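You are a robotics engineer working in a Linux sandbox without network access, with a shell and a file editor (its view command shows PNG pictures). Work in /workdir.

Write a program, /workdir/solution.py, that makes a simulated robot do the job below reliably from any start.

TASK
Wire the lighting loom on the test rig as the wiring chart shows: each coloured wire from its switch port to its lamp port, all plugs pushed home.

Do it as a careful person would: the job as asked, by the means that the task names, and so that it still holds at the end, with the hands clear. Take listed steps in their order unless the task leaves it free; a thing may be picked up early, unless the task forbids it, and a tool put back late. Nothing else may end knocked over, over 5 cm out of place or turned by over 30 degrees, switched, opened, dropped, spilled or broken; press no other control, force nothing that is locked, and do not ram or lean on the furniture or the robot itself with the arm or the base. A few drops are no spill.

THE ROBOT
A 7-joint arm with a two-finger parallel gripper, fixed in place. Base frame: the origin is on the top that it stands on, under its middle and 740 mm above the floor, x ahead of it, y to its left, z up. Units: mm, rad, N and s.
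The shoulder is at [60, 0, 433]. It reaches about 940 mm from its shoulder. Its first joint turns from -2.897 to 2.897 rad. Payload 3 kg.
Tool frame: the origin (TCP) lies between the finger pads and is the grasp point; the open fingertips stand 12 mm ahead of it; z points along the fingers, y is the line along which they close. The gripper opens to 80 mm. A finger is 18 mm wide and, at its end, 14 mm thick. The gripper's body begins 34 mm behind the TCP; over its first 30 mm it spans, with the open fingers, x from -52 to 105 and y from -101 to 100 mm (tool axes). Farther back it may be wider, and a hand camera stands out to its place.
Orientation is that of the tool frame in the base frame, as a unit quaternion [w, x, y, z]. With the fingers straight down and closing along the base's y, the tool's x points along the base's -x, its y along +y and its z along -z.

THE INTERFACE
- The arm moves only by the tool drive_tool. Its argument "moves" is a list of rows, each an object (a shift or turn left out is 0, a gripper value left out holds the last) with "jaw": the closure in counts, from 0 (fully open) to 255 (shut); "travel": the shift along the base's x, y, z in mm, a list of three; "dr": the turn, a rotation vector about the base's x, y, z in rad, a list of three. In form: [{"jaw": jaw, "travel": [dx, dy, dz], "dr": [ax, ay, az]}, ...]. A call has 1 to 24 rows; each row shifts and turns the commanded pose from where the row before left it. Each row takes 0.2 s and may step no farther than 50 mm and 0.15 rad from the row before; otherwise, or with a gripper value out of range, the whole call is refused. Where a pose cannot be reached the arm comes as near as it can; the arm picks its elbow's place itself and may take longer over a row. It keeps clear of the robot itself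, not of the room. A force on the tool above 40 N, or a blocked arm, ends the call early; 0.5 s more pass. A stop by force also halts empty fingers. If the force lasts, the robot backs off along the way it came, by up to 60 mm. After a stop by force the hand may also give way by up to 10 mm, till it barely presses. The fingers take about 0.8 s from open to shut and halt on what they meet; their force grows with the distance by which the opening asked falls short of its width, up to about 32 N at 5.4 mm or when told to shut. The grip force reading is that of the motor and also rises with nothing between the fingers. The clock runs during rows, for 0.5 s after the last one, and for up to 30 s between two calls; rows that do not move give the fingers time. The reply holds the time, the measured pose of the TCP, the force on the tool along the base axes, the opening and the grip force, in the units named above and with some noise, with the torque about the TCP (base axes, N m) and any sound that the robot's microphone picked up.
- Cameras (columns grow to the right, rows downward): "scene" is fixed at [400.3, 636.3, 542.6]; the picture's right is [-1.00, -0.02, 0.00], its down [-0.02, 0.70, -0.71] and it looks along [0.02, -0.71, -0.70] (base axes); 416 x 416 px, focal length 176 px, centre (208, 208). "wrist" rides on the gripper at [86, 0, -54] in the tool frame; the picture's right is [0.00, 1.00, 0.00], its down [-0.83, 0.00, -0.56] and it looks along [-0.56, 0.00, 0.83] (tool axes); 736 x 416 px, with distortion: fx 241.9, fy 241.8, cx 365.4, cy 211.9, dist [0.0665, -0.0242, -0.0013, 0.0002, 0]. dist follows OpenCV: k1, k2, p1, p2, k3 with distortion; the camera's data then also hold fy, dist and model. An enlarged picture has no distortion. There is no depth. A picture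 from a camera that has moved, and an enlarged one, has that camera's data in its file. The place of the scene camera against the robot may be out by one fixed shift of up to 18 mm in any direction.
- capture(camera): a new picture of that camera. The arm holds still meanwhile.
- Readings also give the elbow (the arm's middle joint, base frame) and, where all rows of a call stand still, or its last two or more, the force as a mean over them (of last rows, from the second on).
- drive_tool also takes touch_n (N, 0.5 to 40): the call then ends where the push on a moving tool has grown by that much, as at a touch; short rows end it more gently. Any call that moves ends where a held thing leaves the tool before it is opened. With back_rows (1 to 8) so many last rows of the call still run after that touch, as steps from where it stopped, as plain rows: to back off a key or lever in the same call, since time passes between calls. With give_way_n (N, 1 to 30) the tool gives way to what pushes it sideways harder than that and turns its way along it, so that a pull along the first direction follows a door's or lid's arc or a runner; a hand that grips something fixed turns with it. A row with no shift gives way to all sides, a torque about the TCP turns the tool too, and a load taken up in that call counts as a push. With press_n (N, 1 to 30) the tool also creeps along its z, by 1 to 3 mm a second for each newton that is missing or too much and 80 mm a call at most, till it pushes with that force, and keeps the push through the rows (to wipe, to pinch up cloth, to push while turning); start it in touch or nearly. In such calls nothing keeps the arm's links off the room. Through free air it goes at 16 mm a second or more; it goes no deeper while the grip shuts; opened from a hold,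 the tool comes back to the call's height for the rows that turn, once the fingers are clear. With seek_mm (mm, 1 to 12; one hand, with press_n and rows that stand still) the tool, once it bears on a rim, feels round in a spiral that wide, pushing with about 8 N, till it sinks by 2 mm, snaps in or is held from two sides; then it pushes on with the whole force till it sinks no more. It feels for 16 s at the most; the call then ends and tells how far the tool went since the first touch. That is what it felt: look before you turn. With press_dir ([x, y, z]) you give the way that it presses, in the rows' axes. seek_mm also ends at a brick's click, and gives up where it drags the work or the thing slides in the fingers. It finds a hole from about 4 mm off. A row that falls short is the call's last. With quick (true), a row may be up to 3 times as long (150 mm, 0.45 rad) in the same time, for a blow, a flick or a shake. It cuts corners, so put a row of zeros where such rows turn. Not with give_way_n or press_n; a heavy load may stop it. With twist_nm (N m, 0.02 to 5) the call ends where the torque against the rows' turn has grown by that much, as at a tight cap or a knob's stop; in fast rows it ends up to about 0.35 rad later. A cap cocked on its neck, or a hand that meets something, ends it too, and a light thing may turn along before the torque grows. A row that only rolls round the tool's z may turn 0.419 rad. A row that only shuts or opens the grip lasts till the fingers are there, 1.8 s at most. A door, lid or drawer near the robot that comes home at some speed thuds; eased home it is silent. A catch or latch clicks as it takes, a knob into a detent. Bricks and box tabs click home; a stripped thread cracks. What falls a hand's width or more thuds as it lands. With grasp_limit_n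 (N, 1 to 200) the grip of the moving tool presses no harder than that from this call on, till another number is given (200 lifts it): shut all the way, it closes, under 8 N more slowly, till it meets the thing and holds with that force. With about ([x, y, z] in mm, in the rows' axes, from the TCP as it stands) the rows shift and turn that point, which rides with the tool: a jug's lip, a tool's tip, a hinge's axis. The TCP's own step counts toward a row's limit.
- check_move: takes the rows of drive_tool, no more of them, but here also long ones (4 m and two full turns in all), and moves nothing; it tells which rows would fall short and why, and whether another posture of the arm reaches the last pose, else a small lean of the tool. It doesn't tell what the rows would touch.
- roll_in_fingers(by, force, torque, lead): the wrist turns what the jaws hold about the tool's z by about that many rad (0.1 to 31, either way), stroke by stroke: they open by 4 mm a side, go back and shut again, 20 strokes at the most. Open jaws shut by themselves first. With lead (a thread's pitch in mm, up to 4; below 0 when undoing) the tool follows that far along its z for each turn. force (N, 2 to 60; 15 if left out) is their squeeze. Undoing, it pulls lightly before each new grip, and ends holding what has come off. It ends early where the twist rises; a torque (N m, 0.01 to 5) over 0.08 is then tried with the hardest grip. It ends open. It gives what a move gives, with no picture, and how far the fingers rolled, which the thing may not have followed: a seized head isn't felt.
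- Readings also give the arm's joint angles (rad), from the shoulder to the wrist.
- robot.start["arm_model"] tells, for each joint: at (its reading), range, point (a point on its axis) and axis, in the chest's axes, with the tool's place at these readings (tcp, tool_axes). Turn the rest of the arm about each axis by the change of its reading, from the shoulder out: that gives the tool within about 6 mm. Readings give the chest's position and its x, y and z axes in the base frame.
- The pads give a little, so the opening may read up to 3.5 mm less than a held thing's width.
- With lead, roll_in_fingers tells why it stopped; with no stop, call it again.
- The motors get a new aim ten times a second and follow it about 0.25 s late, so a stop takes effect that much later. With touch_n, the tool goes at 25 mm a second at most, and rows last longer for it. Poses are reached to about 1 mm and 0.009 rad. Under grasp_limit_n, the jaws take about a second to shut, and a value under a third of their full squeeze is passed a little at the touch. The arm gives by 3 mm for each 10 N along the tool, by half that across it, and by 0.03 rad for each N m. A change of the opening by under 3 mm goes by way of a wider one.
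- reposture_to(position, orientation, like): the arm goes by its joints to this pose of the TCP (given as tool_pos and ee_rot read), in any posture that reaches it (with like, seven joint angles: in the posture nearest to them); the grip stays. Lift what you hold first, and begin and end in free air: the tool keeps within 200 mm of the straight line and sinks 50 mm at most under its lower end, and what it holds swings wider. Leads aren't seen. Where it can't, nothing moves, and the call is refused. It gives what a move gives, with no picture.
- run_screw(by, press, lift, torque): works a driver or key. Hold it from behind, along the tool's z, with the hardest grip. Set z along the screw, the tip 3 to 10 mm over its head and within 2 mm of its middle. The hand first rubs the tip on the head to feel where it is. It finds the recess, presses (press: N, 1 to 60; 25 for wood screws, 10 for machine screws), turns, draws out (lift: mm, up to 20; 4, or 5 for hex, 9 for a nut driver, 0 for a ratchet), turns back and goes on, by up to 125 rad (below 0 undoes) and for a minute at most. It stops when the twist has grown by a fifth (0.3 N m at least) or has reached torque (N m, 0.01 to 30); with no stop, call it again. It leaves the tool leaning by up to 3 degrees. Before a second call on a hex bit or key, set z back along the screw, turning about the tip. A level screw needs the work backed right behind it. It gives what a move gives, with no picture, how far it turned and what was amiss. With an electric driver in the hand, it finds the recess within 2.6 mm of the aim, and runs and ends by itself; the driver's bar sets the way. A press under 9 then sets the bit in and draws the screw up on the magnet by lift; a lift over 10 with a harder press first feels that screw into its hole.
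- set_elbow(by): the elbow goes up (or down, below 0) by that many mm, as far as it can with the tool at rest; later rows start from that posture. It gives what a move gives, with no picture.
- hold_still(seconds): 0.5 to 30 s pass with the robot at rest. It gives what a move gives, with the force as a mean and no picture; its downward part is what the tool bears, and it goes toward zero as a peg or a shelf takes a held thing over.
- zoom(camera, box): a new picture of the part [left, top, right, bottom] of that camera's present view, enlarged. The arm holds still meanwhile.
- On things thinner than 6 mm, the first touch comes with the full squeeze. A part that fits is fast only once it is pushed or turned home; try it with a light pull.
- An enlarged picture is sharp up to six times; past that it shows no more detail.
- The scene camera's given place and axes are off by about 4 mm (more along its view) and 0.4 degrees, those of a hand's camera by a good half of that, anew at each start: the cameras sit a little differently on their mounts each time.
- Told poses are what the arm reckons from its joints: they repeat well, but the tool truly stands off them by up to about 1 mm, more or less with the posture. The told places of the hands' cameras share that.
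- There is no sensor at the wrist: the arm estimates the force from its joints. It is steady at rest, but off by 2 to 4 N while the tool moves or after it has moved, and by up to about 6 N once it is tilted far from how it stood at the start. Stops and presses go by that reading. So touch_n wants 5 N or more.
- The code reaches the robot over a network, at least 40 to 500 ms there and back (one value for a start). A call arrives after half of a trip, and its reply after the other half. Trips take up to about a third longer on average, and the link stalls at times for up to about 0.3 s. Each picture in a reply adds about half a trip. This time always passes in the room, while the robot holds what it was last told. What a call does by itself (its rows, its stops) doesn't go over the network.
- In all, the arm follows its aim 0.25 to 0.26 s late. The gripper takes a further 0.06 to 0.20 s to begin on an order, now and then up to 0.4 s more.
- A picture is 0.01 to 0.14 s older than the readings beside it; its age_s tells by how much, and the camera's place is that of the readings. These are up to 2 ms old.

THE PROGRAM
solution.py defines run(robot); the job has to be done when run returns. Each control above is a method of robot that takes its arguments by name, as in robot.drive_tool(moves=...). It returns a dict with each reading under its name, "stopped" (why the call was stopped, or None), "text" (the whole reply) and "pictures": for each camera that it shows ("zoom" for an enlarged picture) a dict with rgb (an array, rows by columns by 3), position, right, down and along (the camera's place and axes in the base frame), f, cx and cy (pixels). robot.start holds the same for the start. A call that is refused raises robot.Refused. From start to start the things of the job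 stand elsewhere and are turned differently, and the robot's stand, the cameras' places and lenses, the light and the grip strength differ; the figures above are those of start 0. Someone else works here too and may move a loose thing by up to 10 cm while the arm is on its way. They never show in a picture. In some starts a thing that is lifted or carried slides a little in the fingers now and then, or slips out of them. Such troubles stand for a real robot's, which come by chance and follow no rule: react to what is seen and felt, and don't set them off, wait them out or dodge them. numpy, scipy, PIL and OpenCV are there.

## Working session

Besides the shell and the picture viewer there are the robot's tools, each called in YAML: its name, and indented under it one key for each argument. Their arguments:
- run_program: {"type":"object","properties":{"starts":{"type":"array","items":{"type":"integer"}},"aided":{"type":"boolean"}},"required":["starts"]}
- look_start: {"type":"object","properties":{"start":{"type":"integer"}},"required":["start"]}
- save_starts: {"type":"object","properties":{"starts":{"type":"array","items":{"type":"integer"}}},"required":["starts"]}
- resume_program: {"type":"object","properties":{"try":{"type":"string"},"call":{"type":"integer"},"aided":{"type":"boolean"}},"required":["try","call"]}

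Start 0 reads:
t: 0.0
tool_pos: [263.1, 392.9, 366.9]
ee_rot: [0.0, 0.0, 1.0, 0.0]
ft_force: [0.0, 0.0, 0.0]
ft_torque: [0.0, 0.0, 0.0]
opening: 80.0
finger_force: 0.1
joint angles: [1.07, -0.23, 0.024, 2.506, 0.007, 0.866, 1.087]
elbow: [62.1, 7.9, 760.1]
chest position: [0.1, 0.1, 433.1]
chest axes: [[1.0, -0.0002, 0.0], [0.0002, 1.0, 0.0], [0.0, 0.0, 1.0]]
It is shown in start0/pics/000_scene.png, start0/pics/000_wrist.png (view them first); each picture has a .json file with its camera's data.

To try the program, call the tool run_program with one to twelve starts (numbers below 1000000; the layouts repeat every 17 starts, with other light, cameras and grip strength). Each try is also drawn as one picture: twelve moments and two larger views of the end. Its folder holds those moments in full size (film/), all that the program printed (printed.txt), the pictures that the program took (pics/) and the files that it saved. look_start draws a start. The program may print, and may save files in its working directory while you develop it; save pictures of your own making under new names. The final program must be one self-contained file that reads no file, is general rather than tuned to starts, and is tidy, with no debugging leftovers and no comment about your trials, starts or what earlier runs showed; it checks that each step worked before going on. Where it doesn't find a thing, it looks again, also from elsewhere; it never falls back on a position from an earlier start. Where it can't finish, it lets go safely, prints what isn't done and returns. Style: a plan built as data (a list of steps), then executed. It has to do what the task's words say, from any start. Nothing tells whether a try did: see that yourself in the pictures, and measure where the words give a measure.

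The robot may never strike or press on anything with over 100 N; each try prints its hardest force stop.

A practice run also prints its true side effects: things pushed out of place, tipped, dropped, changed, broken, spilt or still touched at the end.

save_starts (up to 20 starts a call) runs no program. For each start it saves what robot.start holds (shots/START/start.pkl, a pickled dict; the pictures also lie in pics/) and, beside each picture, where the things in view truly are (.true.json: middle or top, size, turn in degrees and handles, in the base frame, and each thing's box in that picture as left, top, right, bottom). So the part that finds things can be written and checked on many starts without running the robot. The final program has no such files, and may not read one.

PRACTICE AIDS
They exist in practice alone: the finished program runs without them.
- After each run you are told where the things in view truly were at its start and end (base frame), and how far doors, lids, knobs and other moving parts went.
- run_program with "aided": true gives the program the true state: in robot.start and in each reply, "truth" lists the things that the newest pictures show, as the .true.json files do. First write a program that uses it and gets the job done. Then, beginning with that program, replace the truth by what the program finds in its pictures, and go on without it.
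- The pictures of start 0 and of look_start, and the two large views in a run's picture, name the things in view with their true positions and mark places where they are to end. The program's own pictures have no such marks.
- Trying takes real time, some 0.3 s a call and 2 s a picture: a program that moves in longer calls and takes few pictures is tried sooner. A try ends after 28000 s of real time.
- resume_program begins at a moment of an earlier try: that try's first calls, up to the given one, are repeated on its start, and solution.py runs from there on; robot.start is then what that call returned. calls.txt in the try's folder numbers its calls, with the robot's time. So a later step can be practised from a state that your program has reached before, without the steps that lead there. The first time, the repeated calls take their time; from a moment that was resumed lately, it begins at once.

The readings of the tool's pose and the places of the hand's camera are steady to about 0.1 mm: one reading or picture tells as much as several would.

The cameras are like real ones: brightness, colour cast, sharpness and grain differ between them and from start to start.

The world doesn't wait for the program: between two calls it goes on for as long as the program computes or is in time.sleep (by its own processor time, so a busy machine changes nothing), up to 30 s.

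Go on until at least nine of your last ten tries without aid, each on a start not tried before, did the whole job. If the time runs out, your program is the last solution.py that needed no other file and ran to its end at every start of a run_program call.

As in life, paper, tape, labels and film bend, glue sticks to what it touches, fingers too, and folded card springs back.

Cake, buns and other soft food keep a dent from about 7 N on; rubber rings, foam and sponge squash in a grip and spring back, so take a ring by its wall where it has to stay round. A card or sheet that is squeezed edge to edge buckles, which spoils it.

```bash
cd /workdir; ls -laR . | head -50; cat start0/pics/*.json; nproc; python3 -c "import cv2, scipy, numpy; print(cv2.__version__, scipy.__version__, numpy.__version__)"
```

```text
.:
total 16
drwxr-xr-x  4 agent agent 4096 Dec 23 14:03 .
drwxr-xr-x 22 root  root  4096 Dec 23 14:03 ..
drwxr-xr-x  2 agent agent 4096 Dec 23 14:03 pics
drwxr-xr-x  3 agent agent 4096 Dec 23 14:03 start0

./pics:
total 8
drwxr-xr-x 2 agent agent 4096 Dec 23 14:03 .
drwxr-xr-x 4 agent agent 4096 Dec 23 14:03 ..

./start0:
total 12
drwxr-xr-x 3 agent agent 4096 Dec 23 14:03 .
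drwxr-xr-x 4 agent agent 4096 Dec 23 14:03 ..
drwxr-xr-x 2 agent agent 4096 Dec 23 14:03 pics

./start0/pics:
total 640
drwxr-xr-x 2 agent agent   4096 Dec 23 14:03 .
drwxr-xr-x 3 agent agent   4096 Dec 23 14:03 ..
-rw-r--r-- 1 agent agent    195 Jan  1  1970 000_scene.json
-rw-r--r-- 1 agent agent 230614 Jan  1  1970 000_scene.png
-rw-r--r-- 1 agent agent    272 Jan  1  1970 000_wrist.json
-rw-r--r-- 1 agent agent 404606 Jan  1  1970 000_wrist.png
{"position": [400.3, 636.3, 542.6], "right": [-0.9997, -0.0226, 0.0], "down": [-0.0159, 0.7035, -0.7105], "along": [0.016, -0.7103, -0.7037], "f": 176.3, "cx": 208.0, "cy": 208.0, "age_s": 0.056}{"position": [178.0, 393.5, 421.5], "right": [-0.0003, 1.0, 0.0014], "down": [0.8268, -0.0005, 0.5624], "along": [0.5624, 0.0013, -0.8268], "f": 241.9, "cx": 365.4, "cy": 211.9, "fy": 241.8, "dist": [0.0665, -0.0242, -0.0013, 0.0002, 0], "model": "radial", "age_s": 0.045}2
4.12.0 1.16.1 2.3.5
```

View /workdir/start0/pics/000_scene.png

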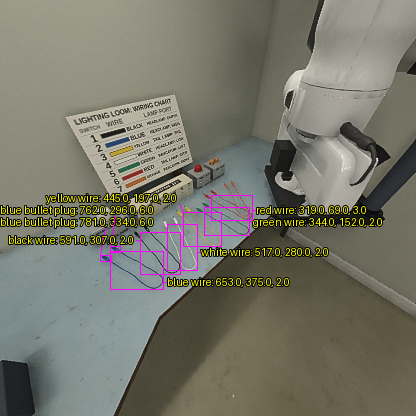

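View /workdir/start0/pics/000_wrist.png

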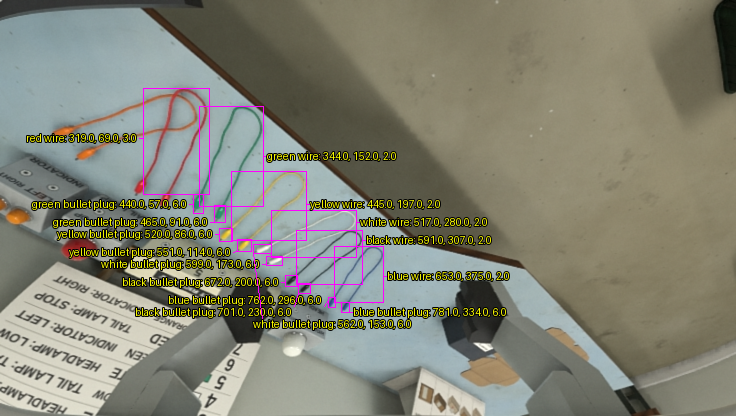

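save_starts:
  starts: [0,1,2,3,4,5,6,7,8,9,10,11,12,13,14,15,16]

```text
shots/0: start.pkl, pics/000_scene.true.json, pics/000_wrist.true.json
shots/1: start.pkl, pics/000_scene.true.json, pics/000_wrist.true.json
shots/2: start.pkl, pics/000_scene.true.json, pics/000_wrist.true.json
shots/3: start.pkl, pics/000_scene.true.json, pics/000_wrist.true.json
shots/4: start.pkl, pics/000_scene.true.json, pics/000_wrist.true.json
shots/5: start.pkl, pics/000_scene.true.json, pics/000_wrist.true.json
shots/6: start.pkl, pics/000_scene.true.json, pics/000_wrist.true.json
shots/7: start.pkl, pics/000_scene.true.json, pics/000_wrist.true.json
shots/8: start.pkl, pics/000_scene.true.json, pics/000_wrist.true.json
shots/9: start.pkl, pics/000_scene.true.json, pics/000_wrist.true.json
shots/10: start.pkl, pics/000_scene.true.json, pics/000_wrist.true.json
shots/11: start.pkl, pics/000_scene.true.json, pics/000_wrist.true.json
shots/12: start.pkl, pics/000_scene.true.json, pics/000_wrist.true.json
shots/13: start.pkl, pics/000_scene.true.json, pics/000_wrist.true.json
shots/14: start.pkl, pics/000_scene.true.json, pics/000_wrist.true.json
shots/15: start.pkl, pics/000_scene.true.json, pics/000_wrist.true.json
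shots/16: start.pkl, pics/000_scene.true.json, pics/000_wrist.true.json
```

look_start:
  start: 1

```text
t: 0.0
tool_pos: [428.0, 0.9, 363.1]
ee_rot: [0.001, 0.001, 1.0, 0.0]
ft_force: [0.0, 0.0, 0.0]
ft_torque: [0.0, 0.0, 0.0]
opening: 79.9
finger_force: 0.0
joint angles: [0.002, -0.466, 0.002, 2.731, 0.002, 0.874, 0.003]
elbow: [-7.8, -0.0, 752.1]
chest position: [0.1, 0.0, 432.8]
chest axes: [[1.0, -0.0002, 0.0], [0.0002, 1.0, 0.0], [0.0, 0.0, 1.0]]
pictures: runs/002_start1/pics/000_scene.png, runs/002_start1/pics/000_wrist.png
```

```bash
cd /workdir; ls shots/0/pics; cat shots/0/pics/000_scene.true.json; echo; cat shots/0/pics/000_wrist.true.json; python3 -c "
import pickle
d=pickle.load(open('shots/0/start.pkl','rb'))
for k,v in d.items():
    if k!='pictures': print(k,repr(v))
for k,v in d['pictures'].items(): print(k,{a:(b if a!='rgb' else b.shape) for a,b in v.items()})
"
```

```text
000_scene.json
000_scene.png
000_scene.true.json
000_wrist.json
000_wrist.png
000_wrist.true.json
{"time_s": 0.0, "things": [{"name": "blue wire", "centre": [653.0, 375.0, 2.0], "corners": [[579.0, 431.0, 2.0], [562.0, 405.0, 2.0], [739.0, 308.0, 6.0], [758.0, 345.0, 6.0]], "top_z": 6.0, "box": [110, 251, 163, 289]}, {"name": "blue bullet plug", "centre": [781.0, 334.0, 6.0], "size": [11.0, 11.0, 45.0], "yaw": -117.0, "tilt": 90, "foot_top_z": [0.0, 11.0], "box": [100, 255, 111, 261]}, {"name": "blue bullet plug", "centre": [762.0, 296.0, 6.0], "size": [11.0, 11.0, 45.0], "yaw": -117.0, "tilt": 90, "foot_top_z": [0.0, 11.0], "box": [110, 246, 120, 252]}, {"name": "black wire", "centre": [591.0, 307.0, 2.0], "corners": [[537.0, 382.0, 2.0], [514.0, 358.0, 2.0], [654.0, 217.0, 6.0], [683.0, 248.0, 6.0]], "top_z": 6.0, "box": [140, 232, 180, 274]}, {"name": "black bullet plug",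 "centre": [701.0, 230.0, 6.0], "size": [11.0, 11.0, 45.0], "yaw": -134.0, "tilt": 90, "foot_top_z": [0.0, 11.0]}, {"name": "black bullet plug", "centre": [672.0, 200.0, 6.0], "size": [11.0, 11.0, 45.0], "yaw": -134.0, "tilt": 90, "foot_top_z": [0.0, 11.0]}, {"name": "white wire", "centre": [517.0, 280.0, 2.0], "corners": [[459.0, 353.0, 2.0], [550.0, 176.0, 6.0], [587.0, 196.0, 6.0], [489.0, 368.0, 2.0]], "top_z": 6.0, "box": [167, 224, 197, 270]}, {"name": "white bullet plug", "centre": [599.0, 173.0, 6.0], "size": [11.0, 11.0, 45.0], "yaw": -152.0, "tilt": 90, "foot_top_z": [0.0, 11.0]}, {"name": "white bullet plug", "centre": [562.0, 153.0, 6.0], "size": [11.0, 11.0, 45.0], "yaw": -152.0, "tilt": 90, "foot_top_z": [0.0, 11.0]}, {"name": "yellow wire", "centre": [445.0, 197.0, 2.0], "corners": [[372.0, 253.0, 2.0], [502.0, 105.0, 6.0], [533.0, 133.0, 6.0], [399.0, 274.0, 2.0]], "top_z": 6.0, "box": [183, 212, 221, 246]}, {"name": "yellow bullet plug", "centre": [551.0, 114.0, 6.0], "size": [11.0, 11.0, 45.0], "yaw": -137.0, "tilt": 90, "foot_top_z": [0.0, 11.0]}, {"name": "yellow bullet plug", "centre": [520.0, 86.0, 6.0], "size": [11.0, 11.0, 45.0], "yaw": -137.0, "tilt": 90, "foot_top_z": [0.0, 11.0]}, {"name": "green wire", "centre": [344.0, 152.0, 2.0], "corners": [[280.0, 218.0, 2.0], [260.0, 191.0, 2.0], [420.0, 72.0, 6.0], [444.0, 106.0, 6.0]], "top_z": 6.0, "box": [204, 207, 249, 235]}, {"name": "green bullet plug", "centre": [465.0, 91.0, 6.0], "size": [11.0, 11.0, 45.0], "yaw": -125.0, "tilt": 90, "foot_top_z": [0.0, 11.0]}, {"name": "green bullet plug", "centre": [440.0, 57.0, 6.0], "size": [11.0, 11.0, 45.0], "yaw": -125.0, "tilt": 90, "foot_top_z": [0.0, 11.0]}, {"name": "red wire", "centre": [319.0, 69.0, 3.0], "corners": [[258.0, 139.0, 2.0], [236.0, 116.0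, 4.0], [387.0, -16.0, 6.0], [415.0, 14.0, 6.0]], "top_z": 6.0, "box": [211, 195, 252, 220]}]}
{"time_s": 0.0, "things": [{"name": "blue wire", "centre": [653.0, 375.0, 2.0], "corners": [[579.0, 431.0, 2.0], [562.0, 405.0, 2.0], [739.0, 308.0, 6.0], [758.0, 345.0, 6.0]], "top_z": 6.0, "box": [334, 246, 383, 302]}, {"name": "blue bullet plug", "centre": [781.0, 334.0, 6.0], "size": [11.0, 11.0, 45.0], "yaw": -117.0, "tilt": 90, "foot_top_z": [0.0, 11.0], "box": [341, 302, 349, 312]}, {"name": "blue bullet plug", "centre": [762.0, 296.0, 6.0], "size": [11.0, 11.0, 45.0], "yaw": -117.0, "tilt": 90, "foot_top_z": [0.0, 11.0], "box": [328, 297, 335, 307]}, {"name": "black wire", "centre": [591.0, 307.0, 2.0], "corners": [[537.0, 382.0, 2.0], [514.0, 358.0, 2.0], [654.0, 217.0, 6.0], [683.0, 248.0, 6.0]], "top_z": 6.0, "box": [296, 230, 362, 284]}, {"name": "black bullet plug", "centre": [701.0, 230.0, 6.0], "size": [11.0, 11.0, 45.0], "yaw": -134.0, "tilt": 90, "foot_top_z": [0.0, 11.0], "box": [298, 283, 310, 293]}, {"name": "black bullet plug", "centre": [672.0, 200.0, 6.0], "size": [11.0, 11.0, 45.0], "yaw": -134.0, "tilt": 90, "foot_top_z": [0.0, 11.0], "box": [285, 275, 297, 286]}, {"name": "white wire", "centre": [517.0, 280.0, 2.0], "corners": [[459.0, 353.0, 2.0], [550.0, 176.0, 6.0], [587.0, 196.0, 6.0], [489.0, 368.0, 2.0]], "top_z": 6.0, "box": [271, 210, 356, 257]}, {"name": "white bullet plug", "centre": [599.0, 173.0, 6.0], "size": [11.0, 11.0, 45.0], "yaw": -152.0, "tilt": 90, "foot_top_z": [0.0, 11.0], "box": [266, 256, 282, 265]}, {"name": "white bullet plug", "centre": [562.0, 153.0, 6.0], "size": [11.0, 11.0, 45.0], "yaw": -152.0, "tilt": 90, "foot_top_z": [0.0, 11.0], "box": [253, 244, 271, 253]}, {"name": "yellow wire", "centre": [445.0, 197.0, 2.0], "corners":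 [[372.0, 253.0, 2.0], [502.0, 105.0, 6.0], [533.0, 133.0, 6.0], [399.0, 274.0, 2.0]], "top_z": 6.0, "box": [231, 171, 306, 240]}, {"name": "yellow bullet plug", "centre": [551.0, 114.0, 6.0], "size": [11.0, 11.0, 45.0], "yaw": -137.0, "tilt": 90, "foot_top_z": [0.0, 11.0], "box": [237, 239, 251, 251]}, {"name": "yellow bullet plug", "centre": [520.0, 86.0, 6.0], "size": [11.0, 11.0, 45.0], "yaw": -137.0, "tilt": 90, "foot_top_z": [0.0, 11.0], "box": [219, 228, 232, 241]}, {"name": "green wire", "centre": [344.0, 152.0, 2.0], "corners": [[280.0, 218.0, 2.0], [260.0, 191.0, 2.0], [420.0, 72.0, 6.0], [444.0, 106.0, 6.0]], "top_z": 6.0, "box": [199, 106, 263, 206]}, {"name": "green bullet plug", "centre": [465.0, 91.0, 6.0], "size": [11.0, 11.0, 45.0], "yaw": -125.0, "tilt": 90, "foot_top_z": [0.0, 11.0], "box": [214, 205, 225, 222]}, {"name": "green bullet plug", "centre": [440.0, 57.0, 6.0], "size": [11.0, 11.0, 45.0], "yaw": -125.0, "tilt": 90, "foot_top_z": [0.0, 11.0], "box": [193, 194, 203, 213]}, {"name": "red wire", "centre": [319.0, 69.0, 3.0], "corners": [[258.0, 139.0, 2.0], [236.0, 116.0, 4.0], [387.0, -16.0, 6.0], [415.0, 14.0, 6.0]], "top_z": 6.0, "box": [143, 88, 209, 194]}]}stopped None
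text 't: 0.0\ntool_pos: [263.1, 392.9, 366.9]\nee_rot: [0.0, 0.0, 1.0, 0.0]\nft_force: [0.0, 0.0, 0.0]\nft_torque: [0.0, 0.0, 0.0]\nopening: 80.0\nfinger_force: 0.1\njoint angles: [1.07, -0.23, 0.024, 2.506, 0.007, 0.866, 1.087]\nelbow: [62.1, 7.9, 760.1]\nchest position: [0.1, 0.1, 433.1]\nchest axes: [[1.0, -0.0002, 0.0], [0.0002, 1.0, 0.0], [0.0, 0.0, 1.0]]'
t 0.0
tool_pos [263.1, 392.9, 366.9]
ee_rot [0.0, 0.0, 1.0, 0.0]
ft_force [0.0, 0.0, 0.0]
ft_torque [0.0, 0.0, 0.0]
opening 80.0
finger_force 0.1
joint angles [1.07, -0.23, 0.024, 2.506, 0.007, 0.866, 1.087]
elbow [62.1, 7.9, 760.1]
chest position [0.1, 0.1, 433.1]
chest axes [[1.0, -0.0002, 0.0], [0.0002, 1.0, 0.0], [0.0, 0.0, 1.0]]
arm_model {'at': [1.06954, -0.23038, 0.02391, 2.50559, 0.00698, 0.86568, 1.08786], 'range': [[-2.86234, 2.86234], [-1.72788, 1.72788], [-2.86234, 2.86234], [0.10472, 3.03687], [-2.86234, 2.86234], [-0.57596, 3.12414], [-3.64774, 2.07694]], 'point': [[60.0, 0.0, 0.0], [60.0, 0.0, 0.0], [25.3, -63.3, 307.7], [62.2, 8.1, 326.5], [222.2, 314.9, 140.7], [222.2, 314.9, 140.7], [263.1, 392.9, 33.8]], 'axis': [[0.0, 0.0, 1.0], [-0.877, 0.4805, 0.0], [-0.1097, -0.2003, 0.9736], [-0.888, 0.4599, -0.0055], [0.3536, 0.675, -0.6476], [-0.8859, 0.4639, -0.0001], [0.0005, 0.0007, -1.0]], 'slides': [False, False, False, False, False, False, False], 'tcp': [263.1, 393.0, -66.2], 'tool_axes': [[-1.0, -0.0005, -0.0005], [-0.0005, 1.0, 0.0007], [0.0005, 0.0007, -1.0]]}
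scene {'position': array([400.3, 636.3, 542.6]), 'right': array([-0.9997, -0.0226,  0.    ]), 'down': array([-0.0159,  0.7035, -0.7105]), 'along': array([ 0.016 , -0.7103, -0.7037]), 'f': 176.3, 'cx': 208.0, 'cy': 208.0, 'age_s': 0.056, 'rgb': (416, 416, 3)}
wrist {'position': array([178. , 393.5, 421.5]), 'right': array([-3.0e-04,  1.0e+00,  1.4e-03]), 'down': array([ 8.268e-01, -5.000e-04,  5.624e-01]), 'along': array([ 0.5624,  0.0013, -0.8268]), 'f': 241.9, 'cx': 365.4, 'cy': 211.9, 'fy': 241.8, 'dist': array([ 0.0665, -0.0242, -0.0013,  0.0002,  0.    ]), 'model': 'radial', 'age_s': 0.045, 'rgb': (416, 736, 3)}
```

```bash
cd /workdir; python3 -c "
import pickle,numpy as np,cv2
ims=[];w=[]
for i in range(17):
    d=pickle.load(open(f'shots/{i}/start.pkl','rb'))
    ims.append(d['pictures']['scene']['rgb']); w.append(d['pictures']['wrist']['rgb'])
    s=d['pictures']['scene']; ww=d['pictures']['wrist']
    print(i,d['tool_pos'],d['ee_rot'],s['position'],s['along'],s['f'],s['rgb'].shape,ww['f'],ww['rgb'].shape, np.round(np.array(ww['position'])-d['tool_pos'],1), ww['along'])
ims+= [ims[0]*0]*3; w+=[w[0]*0]
cv2.imwrite('pics/scenes.png',np.vstack([np.hstack(ims[i*5:i*5+5]) for i in range(4)])[:,:,::-1])
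cv2.imwrite('pics/wrists_a.png',np.vstack([np.hstack(w[i*3:i*3+3]) for i in range(3)])[:,:,::-1])
cv2.imwrite('pics/wrists_b.png',np.vstack([np.hstack(w[i*3:i*3+3]) for i in range(3,6)])[:,:,::-1])
"
```

```text
0 [263.1, 392.9, 366.9] [0.0, 0.0, 1.0, 0.0] [400.3 636.3 542.6] [ 0.016  -0.7103 -0.7037] 176.3 (416, 416, 3) 241.9 (416, 736, 3) [-85.1   0.6  54.6] [ 0.5624  0.0013 -0.8268]
1 [428.0, 0.9, 363.1] [0.001, 0.001, 1.0, 0.0] [225.2 639.  701.3] [ 0.2723 -0.5695 -0.7756] 165.8 (416, 416, 3) 241.9 (416, 736, 3) [-85.4   0.8  54.5] [ 5.641e-01 -6.000e-04 -8.257e-01]
2 [403.3, -76.6, 314.1] [0.0, 0.001, 1.0, 0.001] [227.9 638.3 543.2] [ 0.4127 -0.6105 -0.6761] 163.9 (416, 416, 3) 241.9 (416, 736, 3) [-84.7  -0.1  54.5] [ 5.637e-01 -6.000e-04 -8.261e-01]
3 [478.0, 83.4, 357.8] [0.0, 0.0, 1.0, 0.0] [ 63.1 487.7 549.5] [ 0.6812 -0.6427 -0.3507] 193.6 (416, 416, 3) 241.9 (416, 736, 3) [-85.5  -0.8  54.7] [ 0.564   0.0009 -0.8258]
4 [367.4, -133.1, 331.0] [0.0, 0.0, 1.0, 0.001] [ 60.  637.  546.1] [ 0.52   -0.675  -0.5234] 158.7 (416, 416, 3) 241.9 (416, 736, 3) [-84.9   0.2  54.8] [ 5.628e-01  8.000e-04 -8.265e-01]
5 [468.7, 124.7, 297.8] [0.0, -0.001, 1.0, 0.0] [ 62.3 640.3 545.1] [ 0.6381 -0.5083 -0.5783] 210.1 (416, 416, 3) 241.9 (416, 736, 3) [-85.7  -0.8  54.7] [ 5.614e-01 -5.000e-04 -8.275e-01]
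6 [460.6, -152.3, 328.7] [0.0, 0.0, 1.0, 0.0] [ 59.7 641.5 701.9] [ 0.5001 -0.4418 -0.7448] 177.5 (416, 416, 3) 241.9 (416, 736, 3) [-85.3   0.8  54.5] [ 0.5622 -0.0016 -0.827 ]
7 [449.5, 162.1, 307.8] [0.0, 0.0, 1.0, 0.0] [222.6 636.3 543. ] [ 0.1325 -0.715  -0.6864] 181.7 (416, 416, 3) 241.9 (416, 736, 3) [-85.    0.2  54.5] [ 0.563  -0.002  -0.8264]
8 [499.7, 192.6, 285.0] [0.0, 0.0, 1.0, 0.0] [ 59.3 493.8 700.5] [ 0.4823 -0.3182 -0.8162] 205.3 (416, 416, 3) 241.9 (416, 736, 3) [-85.8   0.6  54.5] [ 0.5619  0.0017 -0.8272]
9 [499.7, 240.8, 369.9] [0.0, 0.0, 1.0, 0.0] [224.2 639.9 700.4] [ 0.22   -0.5251 -0.8221] 161.4 (416, 416, 3) 241.9 (416, 736, 3) [-85.5  -0.7  54.7] [ 0.5616  0.     -0.8274]
10 [484.8, -21.9, 303.2] [0.0, 0.0, 1.0, 0.0] [229.1 639.2 703.2] [ 0.4759 -0.5609 -0.6774] 188.5 (416, 416, 3) 241.9 (416, 736, 3) [-85.5   0.8  54.9] [ 0.5625 -0.001  -0.8267]
11 [405.8, -147.4, 376.3] [0.0, 0.0, 1.0, 0.0] [ 226.3 -640.   701. ] [ 0.3294  0.5199 -0.7881] 182.7 (416, 416, 3) 241.9 (416, 736, 3) [-84.9  -0.7  54.6] [ 0.5629 -0.001  -0.8265]
12 [271.2, -308.1, 277.6] [0.0, 0.0, 1.0, 0.0] [224.9 483.9 546.9] [ 0.2538 -0.8367 -0.4852] 170.0 (416, 416, 3) 241.9 (416, 736, 3) [-85.3   0.6  54.7] [ 0.5606  0.0011 -0.8281]
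13 [303.7, 320.1, 378.9] [0.0, 0.0, 1.0, 0.0] [ 61.2 490.2 544. ] [ 0.5829 -0.5066 -0.6352] 179.3 (416, 416, 3) 241.9 (416, 736, 3) [-85.3  -0.4  54.5] [ 5.618e-01 -1.000e-04 -8.272e-01]
14 [222.4, 390.6, 369.2] [0.0, 0.0, 1.0, 0.0] [398.7 637.1 542.1] [-0.0668 -0.6712 -0.7383] 157.7 (416, 416, 3) 241.9 (416, 736, 3) [-85.2   1.2  54.9] [ 5.615e-01  4.000e-04 -8.275e-01]
15 [417.9, -247.0, 292.3] [0.0, 0.0, 1.0, 0.0] [227.7 488.3 543. ] [ 0.4014 -0.6063 -0.6865] 189.2 (416, 416, 3) 241.9 (416, 736, 3) [-86.3   0.5  54.7] [ 0.5633  0.0009 -0.8263]
16 [233.2, 389.4, 365.5] [0.0, 0.0, 1.0, 0.0] [399.4 641.6 698.9] [-0.0358 -0.4377 -0.8984] 177.8 (416, 416, 3) 241.9 (416, 736, 3) [-85.8  -0.7  54.8] [ 5.623e-01 -8.000e-04 -8.269e-01]
```

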